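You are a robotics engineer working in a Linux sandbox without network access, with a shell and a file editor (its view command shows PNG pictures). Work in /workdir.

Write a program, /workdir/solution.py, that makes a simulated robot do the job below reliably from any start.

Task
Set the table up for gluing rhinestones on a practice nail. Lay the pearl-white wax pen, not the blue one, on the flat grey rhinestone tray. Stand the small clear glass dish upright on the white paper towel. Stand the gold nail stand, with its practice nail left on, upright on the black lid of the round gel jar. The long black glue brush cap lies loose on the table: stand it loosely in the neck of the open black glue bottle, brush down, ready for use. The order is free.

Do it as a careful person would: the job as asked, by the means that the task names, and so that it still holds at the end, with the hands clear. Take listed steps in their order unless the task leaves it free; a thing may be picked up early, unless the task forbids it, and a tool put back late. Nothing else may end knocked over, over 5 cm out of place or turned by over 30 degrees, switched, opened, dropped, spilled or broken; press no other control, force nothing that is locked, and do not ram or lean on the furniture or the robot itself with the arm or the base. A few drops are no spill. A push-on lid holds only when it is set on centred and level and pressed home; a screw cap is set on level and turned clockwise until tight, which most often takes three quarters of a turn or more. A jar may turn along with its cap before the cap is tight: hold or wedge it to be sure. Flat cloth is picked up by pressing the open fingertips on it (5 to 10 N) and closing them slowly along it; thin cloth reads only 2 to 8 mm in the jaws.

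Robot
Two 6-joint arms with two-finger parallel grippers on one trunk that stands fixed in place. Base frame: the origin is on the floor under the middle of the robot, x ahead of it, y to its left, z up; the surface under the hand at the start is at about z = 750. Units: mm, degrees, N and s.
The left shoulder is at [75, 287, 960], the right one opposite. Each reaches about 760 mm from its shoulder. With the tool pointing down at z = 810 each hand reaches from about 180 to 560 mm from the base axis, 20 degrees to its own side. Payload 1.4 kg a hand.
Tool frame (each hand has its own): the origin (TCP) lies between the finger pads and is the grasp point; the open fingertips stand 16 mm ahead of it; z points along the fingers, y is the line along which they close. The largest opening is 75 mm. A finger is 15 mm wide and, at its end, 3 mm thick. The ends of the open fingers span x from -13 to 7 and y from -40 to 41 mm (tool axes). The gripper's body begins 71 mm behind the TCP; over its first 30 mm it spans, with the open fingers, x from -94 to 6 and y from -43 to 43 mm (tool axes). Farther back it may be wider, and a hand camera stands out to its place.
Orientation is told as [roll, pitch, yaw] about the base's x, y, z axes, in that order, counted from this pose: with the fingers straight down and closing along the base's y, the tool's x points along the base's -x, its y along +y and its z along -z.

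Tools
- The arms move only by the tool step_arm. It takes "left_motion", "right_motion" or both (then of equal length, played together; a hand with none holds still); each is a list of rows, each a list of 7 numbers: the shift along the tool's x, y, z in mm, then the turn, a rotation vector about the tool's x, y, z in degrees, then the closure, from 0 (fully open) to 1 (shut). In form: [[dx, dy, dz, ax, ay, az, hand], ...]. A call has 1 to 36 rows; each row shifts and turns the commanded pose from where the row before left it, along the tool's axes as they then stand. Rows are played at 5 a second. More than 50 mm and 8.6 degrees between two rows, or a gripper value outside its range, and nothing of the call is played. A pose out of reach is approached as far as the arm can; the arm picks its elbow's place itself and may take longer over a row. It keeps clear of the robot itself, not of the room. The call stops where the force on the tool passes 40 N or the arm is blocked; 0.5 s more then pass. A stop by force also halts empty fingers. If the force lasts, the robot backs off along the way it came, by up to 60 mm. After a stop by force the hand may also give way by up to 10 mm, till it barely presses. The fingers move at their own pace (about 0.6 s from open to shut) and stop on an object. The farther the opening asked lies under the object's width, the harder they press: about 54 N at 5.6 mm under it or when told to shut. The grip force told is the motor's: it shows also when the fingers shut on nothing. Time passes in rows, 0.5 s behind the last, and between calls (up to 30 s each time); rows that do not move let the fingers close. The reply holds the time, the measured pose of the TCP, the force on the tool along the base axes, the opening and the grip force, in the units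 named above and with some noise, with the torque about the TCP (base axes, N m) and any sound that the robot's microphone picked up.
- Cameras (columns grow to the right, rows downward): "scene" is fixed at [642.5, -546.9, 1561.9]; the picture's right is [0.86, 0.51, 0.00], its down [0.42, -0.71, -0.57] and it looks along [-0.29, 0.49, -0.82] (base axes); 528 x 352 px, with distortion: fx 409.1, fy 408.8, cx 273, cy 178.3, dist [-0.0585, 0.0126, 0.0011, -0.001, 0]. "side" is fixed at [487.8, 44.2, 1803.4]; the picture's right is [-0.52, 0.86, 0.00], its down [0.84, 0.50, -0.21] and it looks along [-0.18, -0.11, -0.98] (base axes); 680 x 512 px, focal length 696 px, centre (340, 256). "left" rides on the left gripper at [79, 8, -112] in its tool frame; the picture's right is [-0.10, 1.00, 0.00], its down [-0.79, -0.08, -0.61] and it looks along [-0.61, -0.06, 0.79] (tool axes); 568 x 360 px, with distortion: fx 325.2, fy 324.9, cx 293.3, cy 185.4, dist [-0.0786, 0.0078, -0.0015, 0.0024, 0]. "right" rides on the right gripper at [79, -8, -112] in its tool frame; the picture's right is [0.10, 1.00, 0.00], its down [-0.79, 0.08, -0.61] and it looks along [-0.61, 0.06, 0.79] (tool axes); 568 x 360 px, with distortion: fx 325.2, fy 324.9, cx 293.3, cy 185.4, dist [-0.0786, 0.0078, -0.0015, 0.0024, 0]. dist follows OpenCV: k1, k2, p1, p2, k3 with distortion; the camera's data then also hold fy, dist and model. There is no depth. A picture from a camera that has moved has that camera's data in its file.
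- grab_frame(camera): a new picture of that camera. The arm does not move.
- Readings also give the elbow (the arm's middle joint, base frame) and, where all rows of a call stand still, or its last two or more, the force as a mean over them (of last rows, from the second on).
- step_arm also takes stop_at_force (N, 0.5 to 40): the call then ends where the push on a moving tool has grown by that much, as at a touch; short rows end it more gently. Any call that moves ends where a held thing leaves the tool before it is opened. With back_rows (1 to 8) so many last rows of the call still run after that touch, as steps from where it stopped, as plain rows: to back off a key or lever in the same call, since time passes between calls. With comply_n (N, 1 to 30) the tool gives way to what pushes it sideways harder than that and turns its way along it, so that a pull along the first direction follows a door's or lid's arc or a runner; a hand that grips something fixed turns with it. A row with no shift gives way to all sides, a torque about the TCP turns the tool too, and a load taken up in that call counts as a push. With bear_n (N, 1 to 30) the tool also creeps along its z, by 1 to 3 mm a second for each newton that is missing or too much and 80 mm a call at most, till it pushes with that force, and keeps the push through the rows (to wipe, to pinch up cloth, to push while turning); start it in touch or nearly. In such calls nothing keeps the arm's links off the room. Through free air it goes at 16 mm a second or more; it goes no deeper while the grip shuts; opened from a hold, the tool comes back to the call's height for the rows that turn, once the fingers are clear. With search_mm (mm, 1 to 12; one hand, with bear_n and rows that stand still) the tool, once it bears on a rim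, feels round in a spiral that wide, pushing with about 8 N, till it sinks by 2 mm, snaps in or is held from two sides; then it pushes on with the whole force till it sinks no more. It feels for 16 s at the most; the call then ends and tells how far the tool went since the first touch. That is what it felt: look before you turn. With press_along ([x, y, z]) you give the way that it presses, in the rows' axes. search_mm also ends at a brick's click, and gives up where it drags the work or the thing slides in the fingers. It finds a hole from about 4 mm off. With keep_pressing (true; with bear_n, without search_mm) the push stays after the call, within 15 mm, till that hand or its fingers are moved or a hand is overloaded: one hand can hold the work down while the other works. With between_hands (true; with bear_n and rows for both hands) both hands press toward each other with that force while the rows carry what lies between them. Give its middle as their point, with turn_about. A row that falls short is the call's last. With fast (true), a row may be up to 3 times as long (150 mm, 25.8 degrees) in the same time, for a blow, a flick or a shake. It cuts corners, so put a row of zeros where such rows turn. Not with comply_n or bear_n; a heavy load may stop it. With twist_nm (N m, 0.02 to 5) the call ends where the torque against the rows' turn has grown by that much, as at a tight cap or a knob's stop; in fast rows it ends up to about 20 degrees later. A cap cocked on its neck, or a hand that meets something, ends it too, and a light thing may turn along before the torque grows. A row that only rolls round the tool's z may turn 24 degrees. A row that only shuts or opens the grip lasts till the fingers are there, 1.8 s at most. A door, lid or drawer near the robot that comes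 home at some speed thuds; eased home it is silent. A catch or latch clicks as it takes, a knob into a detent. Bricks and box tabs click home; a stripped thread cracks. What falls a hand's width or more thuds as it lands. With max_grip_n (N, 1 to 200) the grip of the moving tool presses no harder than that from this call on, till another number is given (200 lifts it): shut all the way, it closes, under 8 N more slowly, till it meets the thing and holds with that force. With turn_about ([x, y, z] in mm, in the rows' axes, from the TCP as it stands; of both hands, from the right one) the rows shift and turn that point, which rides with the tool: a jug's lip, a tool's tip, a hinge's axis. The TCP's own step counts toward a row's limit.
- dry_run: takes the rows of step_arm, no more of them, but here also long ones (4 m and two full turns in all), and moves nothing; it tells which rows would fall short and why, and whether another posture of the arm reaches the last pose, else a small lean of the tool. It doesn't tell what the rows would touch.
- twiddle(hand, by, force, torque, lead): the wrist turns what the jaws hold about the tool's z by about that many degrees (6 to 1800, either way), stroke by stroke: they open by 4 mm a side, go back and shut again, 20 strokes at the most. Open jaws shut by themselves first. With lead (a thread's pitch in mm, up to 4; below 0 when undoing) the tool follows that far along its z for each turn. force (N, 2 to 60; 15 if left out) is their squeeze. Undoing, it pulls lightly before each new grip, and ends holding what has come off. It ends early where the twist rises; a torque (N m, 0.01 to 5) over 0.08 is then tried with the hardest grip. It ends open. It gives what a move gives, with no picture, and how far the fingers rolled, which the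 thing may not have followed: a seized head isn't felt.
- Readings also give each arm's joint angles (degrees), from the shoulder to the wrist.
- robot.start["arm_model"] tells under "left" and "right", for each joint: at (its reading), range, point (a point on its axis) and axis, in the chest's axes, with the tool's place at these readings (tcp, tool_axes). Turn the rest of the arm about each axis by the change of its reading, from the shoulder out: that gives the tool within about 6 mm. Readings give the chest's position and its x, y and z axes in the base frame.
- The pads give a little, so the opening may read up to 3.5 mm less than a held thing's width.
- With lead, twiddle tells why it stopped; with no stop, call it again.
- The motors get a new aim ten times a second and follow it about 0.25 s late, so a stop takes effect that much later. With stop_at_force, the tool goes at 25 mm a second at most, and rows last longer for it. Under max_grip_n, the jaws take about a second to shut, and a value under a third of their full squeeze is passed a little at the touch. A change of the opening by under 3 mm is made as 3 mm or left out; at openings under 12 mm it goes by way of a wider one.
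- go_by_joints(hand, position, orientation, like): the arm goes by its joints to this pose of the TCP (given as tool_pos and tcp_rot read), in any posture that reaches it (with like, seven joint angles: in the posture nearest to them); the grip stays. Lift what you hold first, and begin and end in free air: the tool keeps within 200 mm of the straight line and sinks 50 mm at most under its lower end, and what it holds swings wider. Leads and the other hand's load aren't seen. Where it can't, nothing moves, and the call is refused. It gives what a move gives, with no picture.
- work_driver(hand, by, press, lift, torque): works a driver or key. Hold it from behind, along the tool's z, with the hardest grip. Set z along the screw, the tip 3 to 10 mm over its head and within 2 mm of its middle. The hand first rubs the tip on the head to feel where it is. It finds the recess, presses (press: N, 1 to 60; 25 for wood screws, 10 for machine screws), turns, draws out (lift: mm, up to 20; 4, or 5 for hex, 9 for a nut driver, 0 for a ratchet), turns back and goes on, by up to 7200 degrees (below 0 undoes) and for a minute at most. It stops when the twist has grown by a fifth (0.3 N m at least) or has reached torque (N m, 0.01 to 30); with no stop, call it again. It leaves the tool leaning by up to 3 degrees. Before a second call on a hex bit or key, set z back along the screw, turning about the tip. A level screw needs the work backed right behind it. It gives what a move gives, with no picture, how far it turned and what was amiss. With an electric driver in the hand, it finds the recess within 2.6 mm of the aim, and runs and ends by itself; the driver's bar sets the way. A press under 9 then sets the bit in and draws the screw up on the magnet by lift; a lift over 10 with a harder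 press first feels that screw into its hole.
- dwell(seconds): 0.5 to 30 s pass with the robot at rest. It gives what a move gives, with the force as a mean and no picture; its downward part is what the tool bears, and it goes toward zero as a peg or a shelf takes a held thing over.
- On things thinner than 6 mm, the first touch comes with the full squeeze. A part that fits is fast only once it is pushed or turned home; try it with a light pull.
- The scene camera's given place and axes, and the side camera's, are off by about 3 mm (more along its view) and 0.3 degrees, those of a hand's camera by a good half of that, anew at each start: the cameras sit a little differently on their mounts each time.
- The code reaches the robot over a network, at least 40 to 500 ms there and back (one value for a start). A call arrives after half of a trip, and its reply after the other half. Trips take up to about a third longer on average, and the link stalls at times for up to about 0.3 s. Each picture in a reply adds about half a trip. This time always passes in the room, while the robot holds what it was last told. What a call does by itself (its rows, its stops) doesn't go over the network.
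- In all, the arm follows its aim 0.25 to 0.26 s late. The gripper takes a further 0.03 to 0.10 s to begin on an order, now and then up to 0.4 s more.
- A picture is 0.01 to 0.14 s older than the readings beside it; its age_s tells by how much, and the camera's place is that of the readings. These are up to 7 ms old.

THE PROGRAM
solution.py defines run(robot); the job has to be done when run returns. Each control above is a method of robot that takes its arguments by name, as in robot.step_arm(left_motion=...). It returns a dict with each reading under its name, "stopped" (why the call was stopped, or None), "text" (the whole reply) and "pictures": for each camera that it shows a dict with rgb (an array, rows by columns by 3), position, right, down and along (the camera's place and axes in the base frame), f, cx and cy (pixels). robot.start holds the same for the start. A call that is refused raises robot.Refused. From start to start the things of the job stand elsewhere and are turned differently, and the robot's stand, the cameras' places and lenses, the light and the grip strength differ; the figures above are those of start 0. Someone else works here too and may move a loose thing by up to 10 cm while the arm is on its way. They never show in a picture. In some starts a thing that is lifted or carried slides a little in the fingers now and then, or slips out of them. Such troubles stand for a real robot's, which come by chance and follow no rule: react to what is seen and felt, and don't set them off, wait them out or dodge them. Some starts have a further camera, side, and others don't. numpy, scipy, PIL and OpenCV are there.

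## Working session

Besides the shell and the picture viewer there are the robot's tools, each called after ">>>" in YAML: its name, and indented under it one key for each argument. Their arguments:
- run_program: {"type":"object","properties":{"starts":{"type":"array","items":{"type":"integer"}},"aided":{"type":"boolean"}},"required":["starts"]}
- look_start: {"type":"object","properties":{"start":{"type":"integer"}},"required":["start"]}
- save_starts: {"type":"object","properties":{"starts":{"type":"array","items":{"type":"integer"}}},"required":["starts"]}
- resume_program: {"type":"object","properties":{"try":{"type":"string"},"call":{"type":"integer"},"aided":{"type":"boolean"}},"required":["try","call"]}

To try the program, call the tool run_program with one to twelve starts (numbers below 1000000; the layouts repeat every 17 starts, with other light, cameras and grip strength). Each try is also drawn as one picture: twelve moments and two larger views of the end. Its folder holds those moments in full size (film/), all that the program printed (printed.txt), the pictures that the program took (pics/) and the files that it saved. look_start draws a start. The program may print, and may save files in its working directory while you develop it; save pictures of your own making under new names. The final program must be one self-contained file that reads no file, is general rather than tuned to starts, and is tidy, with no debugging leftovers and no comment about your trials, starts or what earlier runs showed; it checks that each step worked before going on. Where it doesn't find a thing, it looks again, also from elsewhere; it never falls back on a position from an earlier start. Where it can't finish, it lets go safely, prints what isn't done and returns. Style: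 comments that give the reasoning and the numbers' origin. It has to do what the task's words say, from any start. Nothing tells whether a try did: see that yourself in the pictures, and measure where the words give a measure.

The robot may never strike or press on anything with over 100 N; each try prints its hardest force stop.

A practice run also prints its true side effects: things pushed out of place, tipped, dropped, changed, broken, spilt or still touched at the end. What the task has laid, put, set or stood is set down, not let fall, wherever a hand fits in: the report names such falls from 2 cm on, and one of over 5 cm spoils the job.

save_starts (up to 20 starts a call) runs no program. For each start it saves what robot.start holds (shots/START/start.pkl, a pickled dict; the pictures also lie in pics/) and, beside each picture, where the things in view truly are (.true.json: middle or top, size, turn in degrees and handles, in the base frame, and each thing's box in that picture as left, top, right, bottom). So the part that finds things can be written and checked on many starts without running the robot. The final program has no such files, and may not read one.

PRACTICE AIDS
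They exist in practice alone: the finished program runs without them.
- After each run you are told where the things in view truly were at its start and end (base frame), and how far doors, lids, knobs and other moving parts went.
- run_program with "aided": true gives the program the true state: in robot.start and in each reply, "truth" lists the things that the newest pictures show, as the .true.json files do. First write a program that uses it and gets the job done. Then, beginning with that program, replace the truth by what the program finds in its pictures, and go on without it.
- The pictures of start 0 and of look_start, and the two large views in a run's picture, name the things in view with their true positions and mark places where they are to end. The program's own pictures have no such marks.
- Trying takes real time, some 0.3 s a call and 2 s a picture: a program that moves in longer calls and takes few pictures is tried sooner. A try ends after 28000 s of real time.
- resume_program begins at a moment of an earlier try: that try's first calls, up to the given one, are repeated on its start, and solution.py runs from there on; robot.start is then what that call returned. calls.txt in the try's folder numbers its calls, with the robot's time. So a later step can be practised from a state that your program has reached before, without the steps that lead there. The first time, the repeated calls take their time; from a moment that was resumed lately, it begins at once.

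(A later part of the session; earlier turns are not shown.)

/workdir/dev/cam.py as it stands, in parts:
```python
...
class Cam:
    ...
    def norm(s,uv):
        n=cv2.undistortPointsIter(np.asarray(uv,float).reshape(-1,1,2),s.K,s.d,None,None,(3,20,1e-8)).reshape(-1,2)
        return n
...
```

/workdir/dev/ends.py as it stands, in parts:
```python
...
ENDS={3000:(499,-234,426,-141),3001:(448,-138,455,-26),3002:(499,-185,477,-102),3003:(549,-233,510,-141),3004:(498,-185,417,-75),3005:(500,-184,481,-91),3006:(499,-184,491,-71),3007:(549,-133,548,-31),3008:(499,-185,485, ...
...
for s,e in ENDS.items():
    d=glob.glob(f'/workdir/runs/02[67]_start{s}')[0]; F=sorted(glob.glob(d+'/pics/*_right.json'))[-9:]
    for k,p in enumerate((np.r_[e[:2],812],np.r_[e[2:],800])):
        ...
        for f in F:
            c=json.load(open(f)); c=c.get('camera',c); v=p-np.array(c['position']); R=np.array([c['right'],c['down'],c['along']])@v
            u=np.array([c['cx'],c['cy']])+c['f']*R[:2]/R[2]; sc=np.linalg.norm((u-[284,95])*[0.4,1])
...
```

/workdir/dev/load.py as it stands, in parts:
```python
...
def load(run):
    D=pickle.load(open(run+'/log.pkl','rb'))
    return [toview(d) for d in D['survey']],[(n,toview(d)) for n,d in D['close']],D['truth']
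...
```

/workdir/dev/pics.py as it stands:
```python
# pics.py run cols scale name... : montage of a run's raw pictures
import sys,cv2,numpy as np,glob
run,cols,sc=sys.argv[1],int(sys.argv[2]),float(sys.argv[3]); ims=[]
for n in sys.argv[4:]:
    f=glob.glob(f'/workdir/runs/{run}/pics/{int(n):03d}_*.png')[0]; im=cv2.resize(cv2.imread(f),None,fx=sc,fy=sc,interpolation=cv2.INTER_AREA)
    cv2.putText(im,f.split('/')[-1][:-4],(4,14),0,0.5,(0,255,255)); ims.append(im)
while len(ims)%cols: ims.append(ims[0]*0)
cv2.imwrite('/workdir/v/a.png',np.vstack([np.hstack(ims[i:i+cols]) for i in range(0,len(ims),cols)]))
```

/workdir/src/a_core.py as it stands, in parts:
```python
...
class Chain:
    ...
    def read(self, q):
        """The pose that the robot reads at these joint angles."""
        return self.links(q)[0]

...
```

View /workdir/v/a.png

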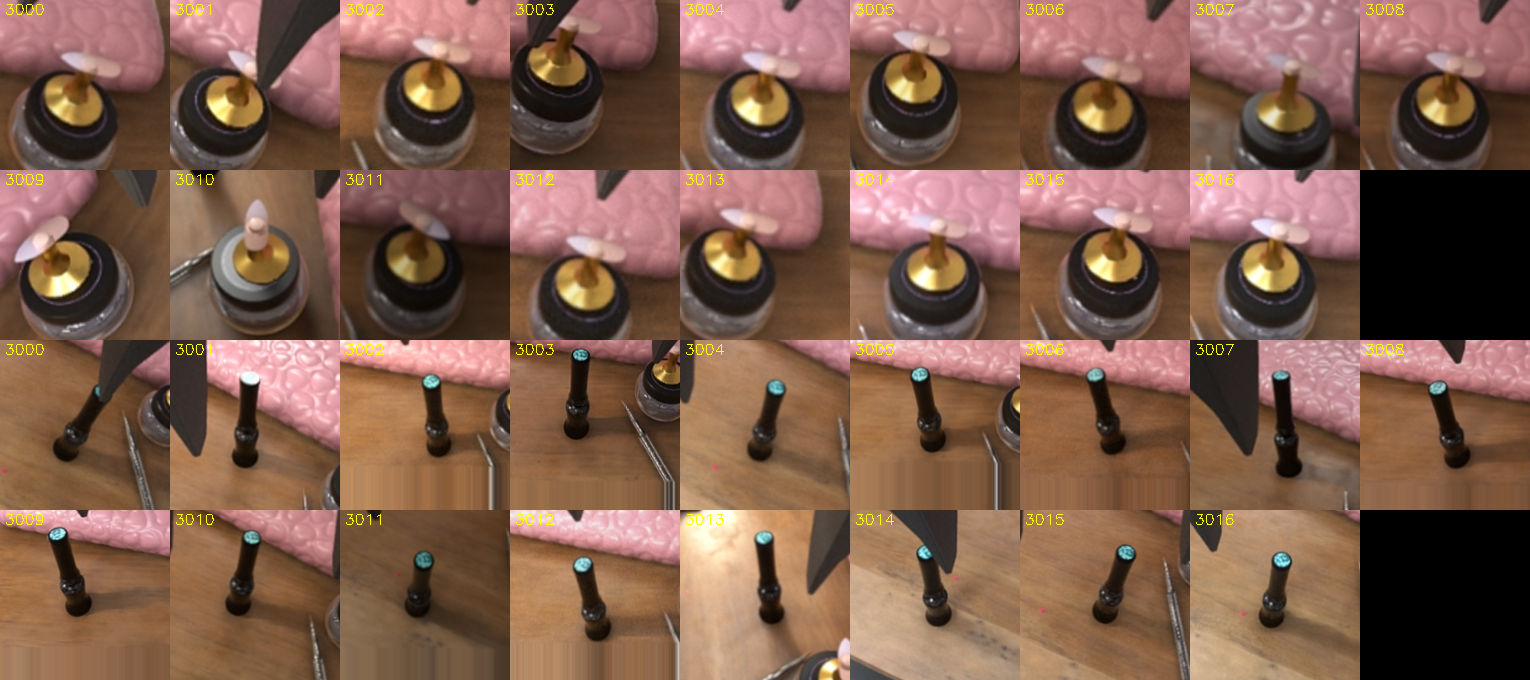

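```bash
cd /workdir; cat > dev/over.py <<'E'
import sys,glob,json,cv2,numpy as np
exec(open('/workdir/dev/ends.py').read().split('ims=[[]')[0])
ims=[]
for s,e in ENDS.items():
    d=glob.glob(f'/workdir/runs/02[67]_start{s}')[0]
    for f in sorted(glob.glob(d+'/pics/*_right.json')):
        c=json.load(open(f)); c=c.get('camera',c); R=np.array([c['right'],c['down'],c['along']]).T
        M=np.array([[0.10,1,0],[-0.79,0.08,-0.61],[-0.61,0.06,0.79]]).T
        tcp=np.array(c['position'])-R@M.T@[79,-8,-112]
        if np.linalg.norm(tcp[:2]-e[:2])<35 and tcp[2]<875:
            im=cv2.imread(f[:-4]+'png')[20:270,170:420][::-1,::-1].copy()
            cv2.putText(im,f"{s} {f.split('/')[-1][:3]}",(4,14),0,0.5,(0,255,255)); ims.append(im)
while len(ims)%6: ims.append(ims[0]*0)
cv2.imwrite('/workdir/v/a.png',np.vstack([np.hstack(ims[i:i+6]) for i in range(0,len(ims),6)]))
E
python dev/over.py; ls runs/026_start3007/pics/*.png | sed 's/.*\///; s/.png//' | sed -n '70,125p' | tr '\n' ' '
```

```text
308_right 311_right 320_right 323_right 334_right 339_right 359_left 363_left 366_left 369_left 372_left 375_left 378_left 382_left 385_left 389_right 392_right 395_right 398_right 401_right 405_right 408_right 411_right 414_right 423_right 426_right 436_right 441_right 446_right 478_left 481_left 484_left 487_left 490_left 493_left 496_left 499_left 503_left 507_right 510_right 513_right 516_right 519_right 522_right 525_right 528_right 532_right 540_left 543_left 555_left 563_left 586_left 598_right 601_right 610_right 620_right 
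```

View /workdir/v/a.png

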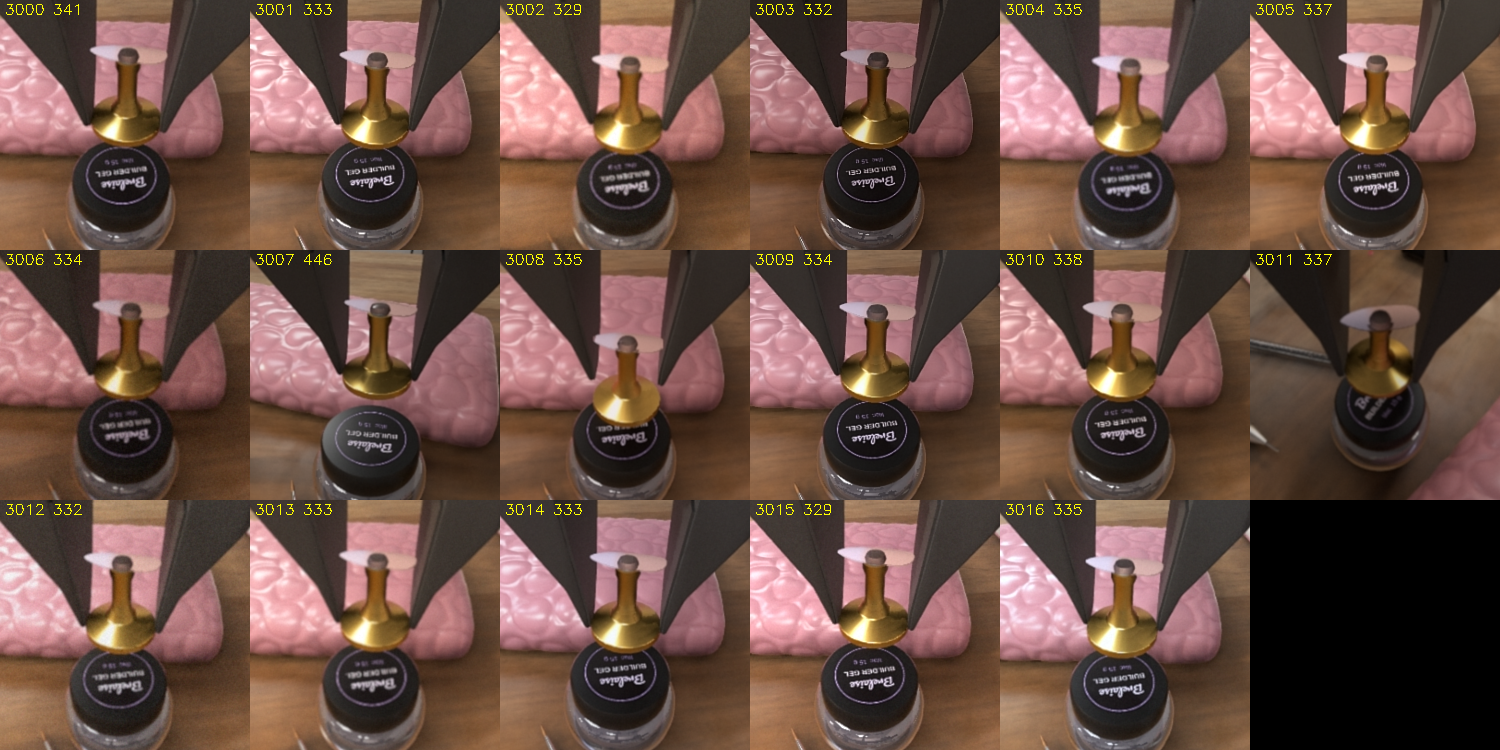

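```bash
cd /workdir; grep -H "Setback\|Not done\|Traceback" runs/01[6-9]_*/printed.txt runs/02*/printed.txt | cut -c6-190 | sed 's/\/printed.txt//'; python dev/pics.py 026_start3007 3 0.8 334 339 392 395 423 426
```

```text
017_start49:Setback: no hand can take the pen to its place.
017_start55:Setback: the towel is nowhere to be seen.
017_start55:Setback: the towel is nowhere to be seen.
017_start55:Setback: the towel is nowhere to be seen.
017_start55:Setback: the towel is nowhere to be seen.
017_start55:Setback: the towel is nowhere to be seen.
017_start55:Setback: the towel is nowhere to be seen.
017_start55:Setback: the towel is nowhere to be seen.
017_start55:Setback: the towel is nowhere to be seen.
017_start55:Setback: the towel is nowhere to be seen.
017_start55:Setback: the towel is nowhere to be seen.
017_start55:Setback: the towel is nowhere to be seen.
017_start55:Setback: the towel is nowhere to be seen.
017_start55:Not done: the dish is not in place on the towel.
018_start56:Setback: the pen has slipped out of the fingers.
018_start56:Setback: the dish is no longer where it was.
018_start56:Setback: the jar is no longer where it was.
018_start56:Setback: the cap has slipped out of the fingers.
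018_start57:Setback: the pen is no longer where it was.
018_start57:Setback: the towel is no longer where it was.
018_start57:Setback: the stand has slipped out of the fingers.
018_start57:Setback: the cap is no longer where it was.
018_start58:Setback: the tray is no longer where it was.
018_start58:Setback: the dish has slipped out of the fingers.
018_start58:Setback: the stand is no longer where it was.
018_start58:Setback: the bottle is no longer where it was.
018_start59:Setback: the pen has slipped out of the fingers.
018_start59:Setback: the dish is no longer where it was.
018_start59:Setback: the dish is no longer where it was.
018_start59:Setback: the jar is no longer where it was.
018_start59:Setback: the cap has slipped out of the fingers.
018_start59:Setback: the dish is no longer where it was.
018_start59:Setback: the dish is no longer where it was.
018_start59:Setback: the dish is no longer where it was.
018_start59:Setback: the dish is no longer where it was.
018_start59:Setback: the dish is no longer where it was.
018_start59:Setback: the dish doesn't show on the towel.
018_start60:Setback: the pen is no longer where it was.
018_start60:Setback: the towel is no longer where it was.
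018_start60:Setback: the stand has slipped out of the fingers.
018_start60:Setback: the cap is no longer where it was.
018_start61:Setback: the tray is no longer where it was.
018_start61:Setback: the dish has slipped out of the fingers.
018_start61:Setback: the stand is no longer where it was.
018_start61:Setback: the dish is nowhere to be seen.
018_start61:Setback: the fingers came down on something beside the cap.
018_start61:Setback: the dish is nowhere to be seen.
018_start61:Setback: the dish is nowhere to be seen.
018_start61:Setback: the dish is nowhere to be seen.
018_start61:Setback: the dish is nowhere to be seen.
018_start61:Setback: the dish is nowhere to be seen.
018_start61:Setback: the dish is no longer where it was.
018_start61:Setback: the dish is no longer where it was.
018_start61:Not done: the dish is not in place on the towel.
018_start62:Setback: the pen has slipped out of the fingers.
018_start62:Setback: the pen is nowhere to be seen.
018_start62:Setback: the dish is no longer where it was.
018_start62:Setback: the jar is no longer where it was.
018_start62:Setback: the cap doesn't show between the fingers as it should.
018_start62:Setback: the cap is nowhere to be seen.
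018_start62:Setback: the cap is nowhere to be seen.
018_start62:Setback: the cap is nowhere to be seen.
018_start62:Setback: the cap is nowhere to be seen.
018_start62:Setback: the cap is nowhere to be seen.
018_start62:Setback: the cap is nowhere to be seen.
018_start62:Setback: the cap is nowhere to be seen.
018_start62:Not done: the cap is not in place on the bottle.
019_start56:Setback: the pen has slipped out of the fingers.
019_start56:Setback: the pen is nowhere to be seen.
019_start56:Setback: the dish is no longer where it was.
019_start56:Setback: the jar is no longer where it was.
019_start56:Setback: the cap has slipped out of the fingers.
019_start56:Setback: the cap is no longer where it was.
019_start56:Setback: the pen is nowhere to be seen.
019_start56:Setback: the pen is nowhere to be seen.
019_start56:Setback: the cap is no longer where it was.
019_start56:Setback: the cap is no longer where it was.
019_start56:Setback: the pen is nowhere to be seen.
019_start56:Setback: the pen is nowhere to be seen.
019_start56:Not done: the pen isn't seen on the tray.
019_start59:Setback: the pen has slipped out of the fingers.
019_start59:Setback: the dish is no longer where it was.
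019_start59:Setback: the jar is no longer where it was.
019_start59:Setback: the cap has slipped out of the fingers.
019_start61:Setback: the tray is no longer where it was.
019_start61:Setback: the dish has slipped out of the fingers.
019_start61:Setback: the stand is no longer where it was.
019_start61:Setback: the bottle is no longer where it was.
019_start62:Setback: the pen has slipped out of the fingers.
019_start62:Setback: the pen is nowhere to be seen.
019_start62:Setback: the dish is no longer where it was.
019_start62:Setback: the jar is no longer where it was.
019_start63:Setback: the pen is no longer where it was.
019_start63:Setback: the towel is no longer where it was.
019_start63:Setback: the stand has slipped out of the fingers.
019_start63:Setback: the cap is no longer where it was.
019_start69:Setback: the pen is no longer where it was.
019_start69:Setback: the towel is no longer where it was.
019_start69:Setback: the stand has slipped out of the fingers.
019_start69:Setback: the cap is no longer where it was.
021_start1000:Setback: the pen is nowhere to be seen.
021_start1001:Setback: the cap doesn't show between the fingers as it should.
022_start2014:Setback: the right arm was stopped: stopped in row 12 (right hand): the held thing left the tool; the commanded pose is now the measured one.
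022_start2017:Setback: the other hand can't get a view of the bottle's neck.
022_start2017:Setback: the other hand can't get a view of the bottle's neck.
022_start2017:Setback: the other hand can't get a view of the bottle's neck.
022_start2017:Setback: the other hand can't get a view of the bottle's neck.
022_start2017:Setback: the other hand can't get a view of the bottle's neck.
022_start2017:Not done: the cap isn't seen on the bottle.
023_start2017:Setback: the cap is no longer where it was.
023_start2017:Setback: the cap is no longer where it was.
023_start2017:Setback: the cap is no longer where it was.
023_start2017:Setback: the cap doesn't lie so that a hand can stand it up.
023_start2017:Setback: the cap is no longer where it was.
023_start2017:Setback: the cap is no longer where it was.
023_start2017:Not done: the cap isn't seen on the bottle.
024_start2017:Setback: the jar is no longer where it was.
024_start2017:Setback: the right arm was stopped: stopped in row 4 (right hand): the held thing left the tool; the commanded pose is now the measured one.
026_start3007:Setback: the right arm was stopped: stopped in row 4 (right hand): the held thing left the tool; the commanded pose is now the measured one.
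```

View /workdir/v/a.png

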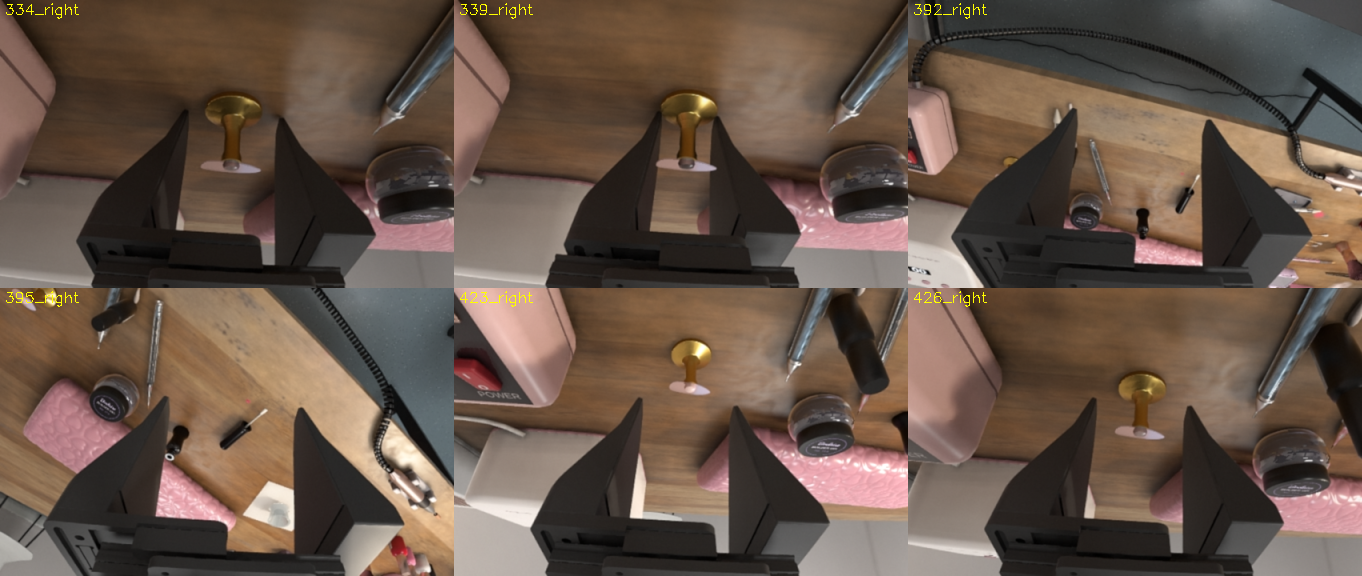

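```bash
cd /workdir; cmp solution.py /tmp/final_v4.py && cmp solution.py runs/027_start3016/solution.py && echo same; sed -n 1,250p solution.py
```

```text
same
"""Set the table up for gluing rhinestones: pen on tray, dish on towel, stand on jar, brush cap in bottle.

The motors' readings are off by degrees, while the cap has under a millimetre of play. So all is
measured with the hand cameras: a survey maps the table's wood grain and calibrates both arms on it,
each later picture is located on that map, and the things are found by fitting their shapes to the
pictures. The soft joints tell when something touches down, as the hand then stops following.
"""
import copy
import heapq
from contextlib import suppress
from itertools import islice, product

import cv2
import numpy as np
from scipy.optimize import minimize
from scipy.spatial import ConvexHull, cKDTree
from scipy.spatial.transform import Rotation

TABLE = 750.0                       # height of the table top; defines the height of the world frame
UP = np.array([0.0, 0.0, 1.0])
DOWN = np.diag([-1.0, 1.0, -1.0])   # tool axes with the fingers straight down, closing along y


# ---------------------------------------------------------------------------------------------
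# Geometry. A pose is a 4 x 4 matrix; lengths are in mm and angles in degrees.
# ---------------------------------------------------------------------------------------------

def unit(v):
    return v / (np.linalg.norm(v, axis=-1, keepdims=True) + 1e-12)


def turn(rotvec):
    return cv2.Rodrigues(np.radians(np.asarray(rotvec, float)))[0]


def turn_of(rot):
    return Rotation.from_matrix(rot).as_rotvec(degrees=True)


def pose(position, rot):
    m = np.eye(4)
    m[:3, :3], m[:3, 3] = rot, position
    return m


def apply(m, points):
    return np.asarray(points, float) @ m[:3, :3].T + m[:3, 3]


def nudged(m, delta):
    """The pose shifted by delta[:3] and turned about its own origin by delta[3:] (world axes)."""
    return pose(m[:3, 3] + delta[:3], turn(delta[3:]) @ m[:3, :3])


def raised(m, height):
    return pose(m[:3, 3] + height * UP, m[:3, :3])


def backed(m, distance):
    """The tool pose drawn back along the fingers."""
    return pose(m[:3, 3] - distance * m[:3, 2], m[:3, :3])


def gap(a, b):
    """The nudge that takes pose b to pose a."""
    return np.r_[a[:3, 3] - b[:3, 3], turn_of(a[:3, :3] @ b[:3, :3].T)]


def attitude(heading, tilt=0.0, roll=0.0):
    """Tool axes for a hand that faces `heading`, its fingers tilted that way from straight down."""
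    return turn([0, 0, heading]) @ turn([0, -tilt, 0]) @ turn([roll, 0, 0]) @ DOWN


def angles_of(rot):
    """The heading, tilt and roll of these tool axes."""
    return Rotation.from_matrix(rot @ DOWN).as_euler("ZYX", degrees=True) * [1, -1, 1]


def level(heading):
    return np.array([np.cos(np.radians(heading)), np.sin(np.radians(heading)), 0.0])


def bearing(v):
    return np.degrees(np.arctan2(v[1], v[0]))


def wrap(angle, period=360.0):
    return (angle + period / 2) % period - period / 2


def box(xs, ys, zs):
    return np.array([[x, y, z] for x in xs for y in ys for z in zs], float)


def skin(pieces, pitch):
    """Points about a pitch apart all over the surface of convex pieces."""
    points = []
    for piece in pieces:
        for a, b, c in piece[ConvexHull(piece).simplices]:
            count = int(np.linalg.norm([b - a, c - b, a - c], axis=1).max() / pitch) + 1
            i, j = np.divide(np.tril_indices(count + 1), count)
            points.append(a + np.outer(i, b - a) + np.outer(j, c - b))
    points = np.concatenate(points)
    return points[np.unique((points / pitch).round(), axis=0, return_index=True)[1]]


# ---------------------------------------------------------------------------------------------
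# Kinematics, and the difference between what the motors read and where the hand truly is.
# ---------------------------------------------------------------------------------------------

JOINTS = [0, 1, 3, 4, 5, 6]         # the third of the seven readings is a dummy


class Chain:
    """One arm's kinematics from the robot's own model, with an error model learnt in the run."""

    # The errors: joint zeros, base shift, tool shift, base tilt, tool turn and joint gains (degrees
    # per 100 degrees). The wrist carries most of the manual's 2 to 6 degrees, and the base shift
    # goes with it. The means are the arms' sag, from calibrating them against the table.
    MEAN = np.r_[0, 0.7, 0, 0, 0, 0, 0, 0, -3, 0, 0, -2, 0, -1.15, 0, 0, 0, -0.5, 0, -0.5, -1, -0.9, 0]
    SPREAD = np.r_[0.7, 0.7, 0.7, 4, 3, 3, [25] * 3, [2] * 3, [0.3] * 2, [0.3] * 3, [0.4] * 6]

    def __init__(self, start, side):
        model = start["arm_model"][side]
        chest = pose(start["chest position"], np.transpose(start["chest axes"]))
        self.home = np.array(model["at"])[JOINTS]
        self.points = apply(chest, np.array(model["point"])[JOINTS])
        self.axes = unit(np.array(model["axis"])[JOINTS] @ chest[:3, :3].T)
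        axes = Rotation.from_matrix(np.transpose(model["tool_axes"])).as_matrix()
        self.tool = chest @ pose(model["tcp"], axes)
        # Stay off the stops by more than the joints' lag, and well off the stretched elbow.
        self.low, self.high = np.array(model["range"])[JOINTS].T + [[5, 5, 25, 5, 8, 6], [-5, -5, -15, -5, -8, -6]]
        self.error = self.MEAN.copy()
        self.information = np.diag(self.SPREAD ** -2.0)

    def links(self, q):
        """The tool's pose, and a point and the axis of each joint."""
        m, points, axes = np.eye(4), [], []
        for point, axis, angle in zip(self.points, self.axes, q - self.home):
            points.append(apply(m, point))
            axes.append(m[:3, :3] @ axis)
            rot = turn(axis * angle)
            m = m @ pose(point - rot @ point, rot)
        return m @ self.tool, np.array(points), np.array(axes)

    def read(self, q):
        """The pose that the robot reads at these joint angles."""
        return self.links(q)[0]

    def true(self, q, error=None):
        """The pose that the tool truly has at these readings."""
        e = self.error if error is None else error
        m = self.read(q + e[:6] + e[17:] * (q - self.home) / 100) @ pose(e[9:12], turn(e[14:17]))
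        base, lean = self.points[0], turn([e[12], e[13], 0])
        return pose(base - lean @ base + e[6:9], lean) @ m

    def sensitivity(self, q, mount):
        """How the pose of something mounted on the tool changes with each error (6 rows)."""
        here = self.true(q) @ mount
        steps = 0.01 * np.eye(len(self.error))
        return np.transpose([gap(self.true(q, self.error + s) @ mount, here) for s in steps]) / 0.01

    def solve(self, goal, q, forward=None, bounded=True):
        """Joint readings, found from q on, that put the tool at goal; and the miss in mm."""
        forward = forward or self.true
        weight = np.array([1, 1, 1, 3, 3, 3.0])     # a degree counts as 3 mm
        for _ in range(40):
            miss = gap(goal, forward(q)) * weight
            tool, points, axes = self.links(q)
            jacobian = np.vstack([np.radians(np.cross(axes, tool[:3, 3] - points)).T, axes.T])
            jacobian *= weight[:, None]
            step = np.linalg.solve(jacobian.T @ jacobian + 0.01 * np.eye(6), jacobian.T @ miss)
            new = q + step * min(1.0, 20 / (np.abs(step).max() + 1e-9))
            new = np.clip(new, self.low, self.high) if bounded else new
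            q, moved = new, np.abs(new - q).max()
            if moved < 0.005:
                break
        return q, np.linalg.norm(miss)


# ---------------------------------------------------------------------------------------------
# Pictures.
# ---------------------------------------------------------------------------------------------

# Outline of the finger on the +y side, in tool axes with y counted from its gripping face: two
# convex pieces (slim tip, thick root), measured from the hand cameras' pictures.
FINGER = [np.array([[6, 0, 16.5], [6, 3, 16.5], [-3, 0, 16.5], [-3, 3, 16.5],
                    [6, 0, -10], [6, 8, -10], [-27, 0, -10], [-27, 8, -10]]),
          np.array([[6, 0, -10], [6, 8, -10], [-27, 0, -10], [-27, 8, -10], [6, 3, -50], [6, 25, -50],
                    [6, 3, -68], [6, 26, -68], [-70, 0, -68], [-70, 26, -68]])]
RAIL = box((-60, 7), (-45, 45), (-80, -59))
# The gripper's body and the wrist behind it, the camera's housing and the bracket that carries it.
HOUSING = [box((-94, 6), (-45, 45), (-190, -71)), box((57, 103), (-30, 30), (-138, -92)),
           box((6, 57), (-18, 18), (-138, -105))]


def finger_pieces(opening):
    return [(piece + [0, opening / 2, 0]) * [1, side, 1] for side in (-1, 1) for piece in FINGER]


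def sample(image, uv):
    """Bilinear look-up at any array of pixel positions; NaN outside the picture."""
    flat = np.clip(uv.reshape(-1, 2), -9, 9999).astype(np.float32)
    count = len(flat)
    flat = np.pad(flat, ((0, -count % 1024), (0, 0))).reshape(-1, 1024, 2)
    values = cv2.remap(image, flat, None, cv2.INTER_LINEAR, borderValue=(np.nan,) * 4)
    return values.reshape(-1, *image.shape[2:])[:count].reshape(uv.shape[:-1] + image.shape[2:])


class View:
    """An undistorted hand-camera picture with the camera's pose (x right, y down, z ahead)."""

    BORDER = 16     # pixels added all round, to hold the corners that undistorting pushes out

    def __init__(self, picture, side, q, opening, mount, tool):
        self.side, self.q, self.opening, self.mount = side, q, opening, mount
        self.pose = tool @ mount
        given = np.array([[picture["f"], 0, picture["cx"]],
                          [0, picture.get("fy", picture["f"]), picture["cy"]], [0, 0, 1.0]])
        self.lens = given + self.BORDER * np.array([[0, 0, 1], [0, 0, 1], [0, 0, 0]])
        size = tuple(np.array(picture["rgb"].shape[1::-1]) + 2 * self.BORDER)
        distortion = np.array(picture.get("dist", np.zeros(5)), float)
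        maps = cv2.initUndistortRectifyMap(given, distortion, None, self.lens, size, cv2.CV_32FC1)
        self.rgb = cv2.remap(picture["rgb"], *maps, cv2.INTER_CUBIC, borderMode=cv2.BORDER_REPLICATE)
        self.clear = cv2.remap(np.ones(picture["rgb"].shape[:2], np.uint8), *maps, cv2.INTER_NEAREST) > 0
        self.clear = self.without(tool, finger_pieces(opening) + [RAIL]).clear
        self.cache = {}

    @property
    def eye(self):
        return self.pose[:3, 3]

    @property
    def tool(self):
        return self.pose @ np.linalg.inv(self.mount)

    def project(self, points):
        local = (np.asarray(points, float) - self.eye) @ self.pose[:3, :3]
        return (local / np.maximum(local[..., 2:], 1.0)) @ self.lens[:2].T

    def rays(self, uv):
        return np.c_[uv, np.ones(len(uv))] @ np.linalg.inv(self.lens).T @ self.pose[:3, :3].T

    def without(self, at, pieces, margin=3):
        """A copy that leaves out what these convex pieces cover at that pose, and a margin in pixels."""
        view, mask = copy.copy(self), np.zeros(self.clear.shape, np.uint8)
        for piece in pieces:
            hull = cv2.convexHull(np.clip(self.project(apply(at, piece)), -5000, 5000).round().astype(np.int32))
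            cv2.polylines(cv2.fillConvexPoly(mask, hull, 1), [hull], True, 1, 2 * margin)
        view.clear, view.cache = self.clear & (mask == 0), {}
```

```bash
cd /workdir; sed -n 251,465p solution.py; grep -n -i "open(\|pickle\|truth\|trial\|start [0-9]\|debug\|TODO\|print(" solution.py
```

```text
        return view

    def wood(self):
        """Pixels with the orange-brown of the table, under any of the cameras' colour casts."""
        r, g, b = cv2.split(cv2.GaussianBlur(self.rgb.astype(np.float32), (0, 0), 1.0) + 1)
        return (self.clear & (g > 0.5 * r) & (g < 0.92 * r) & (b > 0.36 * g) & (b < 0.88 * g)
                & (r > 50) & (g < 235))

    def flatten(self, image, pitch, height=TABLE, border=0.0):
        """The image as it falls on a level plane: rows run along x and columns along y of AREA."""
        corner = np.r_[AREA[0], height] - self.eye
        grid = self.lens @ self.pose[:3, :3].T @ np.transpose([[0, pitch, 0], [pitch, 0, 0], corner])
        rows, columns = ((AREA[1] - AREA[0]) / pitch).astype(int)
        flat = cv2.warpPerspective(image, grid, (columns, rows), borderValue=(border,) * 4,
                                   flags=cv2.INTER_LINEAR | cv2.WARP_INVERSE_MAP)
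        behind = np.add.outer(np.arange(rows) * grid[2, 1], np.arange(columns) * grid[2, 0]) < 1 - grid[2, 2]
        flat[behind] = border
        return flat


# ---------------------------------------------------------------------------------------------
# The table's wood grain as the reference for the cameras' true poses.
# ---------------------------------------------------------------------------------------------

AREA = np.array([[150.0, -580.0], [760.0, 620.0]])      # all of the table that the hands can reach


def grain(view):
    """The view's wood grain on a 1 mm grid with its contrast evened out, and a weight for each cell."""
    bright = np.log(view.rgb[..., 1].astype(np.float32) + 0.5 * view.rgb[..., 0] + 10).astype(np.float32)
    wood = cv2.erode(view.wood().astype(np.float32), np.ones((3, 3)))
    x, y = (np.arange(AREA[0, k], AREA[1, k], dtype=np.float32) - view.eye[k] for k in (0, 1))
    height = view.eye[2] - TABLE
    pixel = (np.add.outer(x * x, y * y) + height ** 2) / (height * view.lens[0, 0])     # its length, mm
    mask = ((view.flatten(wood, 1.0) > 0.99) & (pixel < 2.6)).astype(np.float32)

    def smooth(image, sigma):
        return cv2.GaussianBlur(image * mask, (0, 0), sigma) / (cv2.GaussianBlur(mask, (0, 0), sigma) + 1e-4)

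    flat = view.flatten(bright, 1.0)
    band = smooth(flat, 1.0) - smooth(flat, 5.0)        # drops pixel noise, and shadows and sheen
    band *= mask / np.sqrt(smooth(band * band, 4.0) + 0.008 ** 2)
    return band, (mask / np.maximum(pixel, 0.8) ** 2).astype(np.float32)


def match_grain(a, b, reach):
    """Places (n x 2 x 2) of 40 mm patches of grain a and where they lie, within reach, in grain b."""
    half, pairs = 20, []
    edge = half + reach
    cover = np.minimum(*(cv2.blur((g[1] > 0).astype(np.float32), (2 * half, 2 * half)) for g in (a, b)))
    for i, j in np.argwhere(cover[edge:-edge:half, edge:-edge:half] > 0.5) * half + edge:
        patch = np.s_[i - half:i + half, j - half:j + half]
        fit = cv2.matchTemplate(b[0][i - edge:i + edge, j - edge:j + edge], a[0][patch], cv2.TM_CCORR_NORMED)
        u, v = np.unravel_index(fit.argmax(), fit.shape)
        if fit[u, v] < 0.35 or min(u, v) == 0 or max(u, v) == 2 * reach:
            continue
        s = fit[u - 1:u + 2, v - 1:v + 2]               # a parabola through the peak refines it
        mixed = (s[0, 0] + s[2, 2] - s[0, 2] - s[2, 0]) / 4
        bend = -np.array([[s[0, 1] + s[2, 1] - 2 * s[1, 1], mixed], [mixed, s[1, 0] + s[1, 2] - 2 * s[1, 1]]])
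        if np.linalg.eigvalsh(bend)[0] > 1e-3:
            fine = np.linalg.solve(bend, [(s[2, 1] - s[0, 1]) / 2, (s[1, 2] - s[1, 0]) / 2])
            place = AREA[0] + [i - half, j - half] + np.argwhere(a[1][patch] > 0).mean(0)
            pairs.append([place, place + [u - reach, v - reach] + np.clip(fine, -1, 1)])
    pairs = np.array(pairs, np.float32).reshape(-1, 2, 2)
    if len(pairs) < 8:
        return pairs[:0]
    agree = cv2.findHomography(pairs[:, 0], pairs[:, 1], cv2.RANSAC, 2.0)[1].ravel() > 0
    return pairs[agree] if agree.sum() >= max(8, 0.3 * len(pairs)) else pairs[:0]


def sight_lines(camera, places):
    """Places on the table as directions in the camera's own axes, which a new pose doesn't change."""
    return (np.c_[places, np.full(len(places), TABLE)] - camera[:3, 3]) @ camera[:3, :3]


def footfalls(view, lines):
    """Where sight lines meet the table."""
    rays = lines @ view.pose[:3, :3].T
    return view.eye[:2] + rays[:, :2] * (TABLE - view.eye[2]) / rays[:, 2:]


def slides(view, places):
    """How the footfalls at these places move with a nudge of the camera (n x 2 x 6)."""
    rays = np.c_[places, np.full(len(places), TABLE)] - view.eye
    moves = np.concatenate([np.broadcast_to(np.eye(3), (len(rays), 3, 3)),
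                            np.radians(np.cross(np.eye(3), rays[:, None]))], 1)
    return (moves[..., :2] - moves[..., 2:] * (rays[:, :2] / rays[:, 2:])[:, None]).transpose(0, 2, 1)


class TableMap:
    """Builds a map of the grain from a survey, then locates each new picture on it."""

    MATCH = 0.7                                         # scatter of a patch match, mm
    PLAY = np.array([0.6, 0.6, 0.5, 0.1, 0.1, 0.12])    # what the error model leaves open, mm and degrees

    def __init__(self, chains):
        self.chains, self.views, self.ties = chains, [], {}
        self.total = self.weight = 0

    def add(self, view):
        """Take a survey picture in: tie it to the same hand's earlier ones and adjust them all."""
        self.views.append(view)
        self.tie(len(self.views) - 1, True, 5, 20)
        self.adjust()

    def grain_of(self, index):
        view = self.views[index]
        if np.abs(gap(view.pose, view.cache.get("drawn at", np.eye(4)))).max() > 0.3:
            view.cache.update({"grain": grain(view), "drawn at": view.pose})
        return view.cache["grain"]

    def tie(self, i, own, count, reach):
        """Match picture i with those of its own hand, or of the other, that share the most table with it."""
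        masks = [view.flatten(view.wood().astype(np.float32), 8.0) for view in self.views]
        others = [j for j, view in enumerate(self.views) if j != i and (view.side == self.views[i].side) == own]
        for j in sorted(others, key=lambda j: -(masks[i] * masks[j]).sum())[:count]:
            pairs = match_grain(self.grain_of(i), self.grain_of(j), reach)
            if len(pairs) >= 15:        # a good overlap gives 50 or more, and chance up to about 10
                self.ties.pop((j, i), None)
                self.ties[i, j] = [sight_lines(self.views[k].cache["drawn at"], pairs[:, n])
                                   for n, k in enumerate((i, j))]

    def adjust(self):
        """Bundle adjustment of the survey's camera poses together with both arms' errors."""
        count, size = len(self.views), len(Chain.SPREAD)
        at = {side: 6 * count + k * size + np.arange(size) for k, side in enumerate(self.chains)}
        for scale in (8, 3, 1, 1, 1):                   # outliers are shut out step by step
            normal = np.zeros((6 * count + 2 * size,) * 2)
            pull = np.zeros(len(normal))

            def observe(index, jacobian, miss, weight):
                jacobian = jacobian * weight[:, None]
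                normal[np.ix_(index, index)] += jacobian.T @ jacobian
                pull[index] -= jacobian.T @ (miss * weight)

            for (i, j), lines in self.ties.items():
                a, b = footfalls(self.views[i], lines[0]), footfalls(self.views[j], lines[1])
                # Both slides are taken at one place, or shrinking the whole scene would seem to help.
                da, db = (slides(self.views[k], (a + b) / 2) for k in (i, j))
                weight = 1 / np.hypot(scale * self.MATCH, np.linalg.norm(a - b, axis=1))
                observe(np.r_[6 * i:6 * i + 6, 6 * j:6 * j + 6], np.dstack([da, -db]).reshape(-1, 12),
                        (a - b).ravel(), np.repeat(weight, 2))
            for i, view in enumerate(self.views):
                chain = self.chains[view.side]
                observe(np.r_[6 * i:6 * i + 6, at[view.side]],
                        np.c_[np.eye(6), -chain.sensitivity(view.q, view.mount)],
                        gap(view.pose, chain.true(view.q) @ view.mount), 1 / self.PLAY)
            for side, chain in self.chains.items():
                observe(at[side], np.eye(size), chain.error - Chain.MEAN, 1 / Chain.SPREAD)
                # The fingertips lie within some millimetres of their reading: that anchors the map.
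                observe(at[side], chain.sensitivity(chain.home, np.eye(4))[:3],
                        gap(chain.true(chain.home), chain.read(chain.home))[:3], np.full(3, 1 / 4))
            covariance = np.linalg.inv(normal)
            step = covariance @ pull
            for i, view in enumerate(self.views):
                view.pose = nudged(view.pose, step[6 * i:6 * i + 6])
            for side, chain in self.chains.items():
                chain.error = chain.error + step[at[side]]
                chain.information = np.linalg.inv(covariance[np.ix_(at[side], at[side])])

    def finish(self):
        """Join the two hands' pictures, match all once more at their adjusted poses, and fuse them into the map.

        The join waits until now because an uncalibrated wrist shifts a picture by several
        centimetres, and over such a distance the streaky grain also fits in wrong places.
        """
        for i in range(len(self.views)):
            self.tie(i, False, 1, 35)
        self.adjust()
        self.ties = {}
        for i in range(len(self.views)):
            self.tie(i, True, 4, 8)
            self.tie(i, False, 2, 8)
        self.adjust()
        tied = {k for pair in self.ties for k in pair}
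        self.views = [view for k, view in enumerate(self.views) if k in tied]
        for view in self.views:
            view.cache.clear()
            self.draw(grain(view))

    def draw(self, piece):
        self.total, self.weight = self.total + piece[0] * piece[1], self.weight + piece[1]

    def locate(self, view):
        """Refine a new picture's pose on the map and learn from it. Tells whether that worked."""
        chain, assumed = self.chains[view.side], view.pose
        expected = chain.true(view.q) @ view.mount
        known = self.total / (self.weight + 1e-3), self.weight
        sensitivity = chain.sensitivity(view.q, view.mount)
        spread = sensitivity @ np.linalg.solve(chain.information, sensitivity.T)
        prior = np.linalg.inv(spread + np.diag((2 * self.PLAY) ** 2))
        for reach in (12, 4):
            piece = grain(view)
            pairs = match_grain(piece, known, reach)
            if not len(pairs):
                view.pose = assumed
                return False
            lines = sight_lines(view.pose, pairs[:, 0])
            for scale in (4, 2, 1, 1):
                miss = footfalls(view, lines) - pairs[:, 1]
                weight = np.repeat(1 / np.hypot(scale * self.MATCH, np.linalg.norm(miss, axis=1)), 2)
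                jacobian = slides(view, pairs[:, 1]).reshape(-1, 6) * weight[:, None]
                seen = jacobian.T @ jacobian
                pull = jacobian.T @ (miss.ravel() * weight) + prior @ gap(view.pose, expected)
                view.pose = nudged(view.pose, -np.linalg.solve(seen + prior, pull))
            if np.median(np.linalg.norm(pairs[:, 0] - pairs[:, 1], axis=1)) < 1.0:
                break
        trust = np.linalg.inv(np.linalg.inv(seen + 1e-3 * np.eye(6)) + np.diag(self.PLAY ** 2))
        chain.information = chain.information + sensitivity.T @ trust @ sensitivity
        chain.error = chain.error + np.linalg.solve(chain.information,
                                                    sensitivity.T @ trust @ gap(view.pose, expected))
        self.draw(grain(view))
        return True


1509:            print(f"Setback: {setback}.")
1513:            print(f"Not done: the {name} isn't seen on the {support}.")
1515:            print(f"Done: the {name} is on the {support}.")
```

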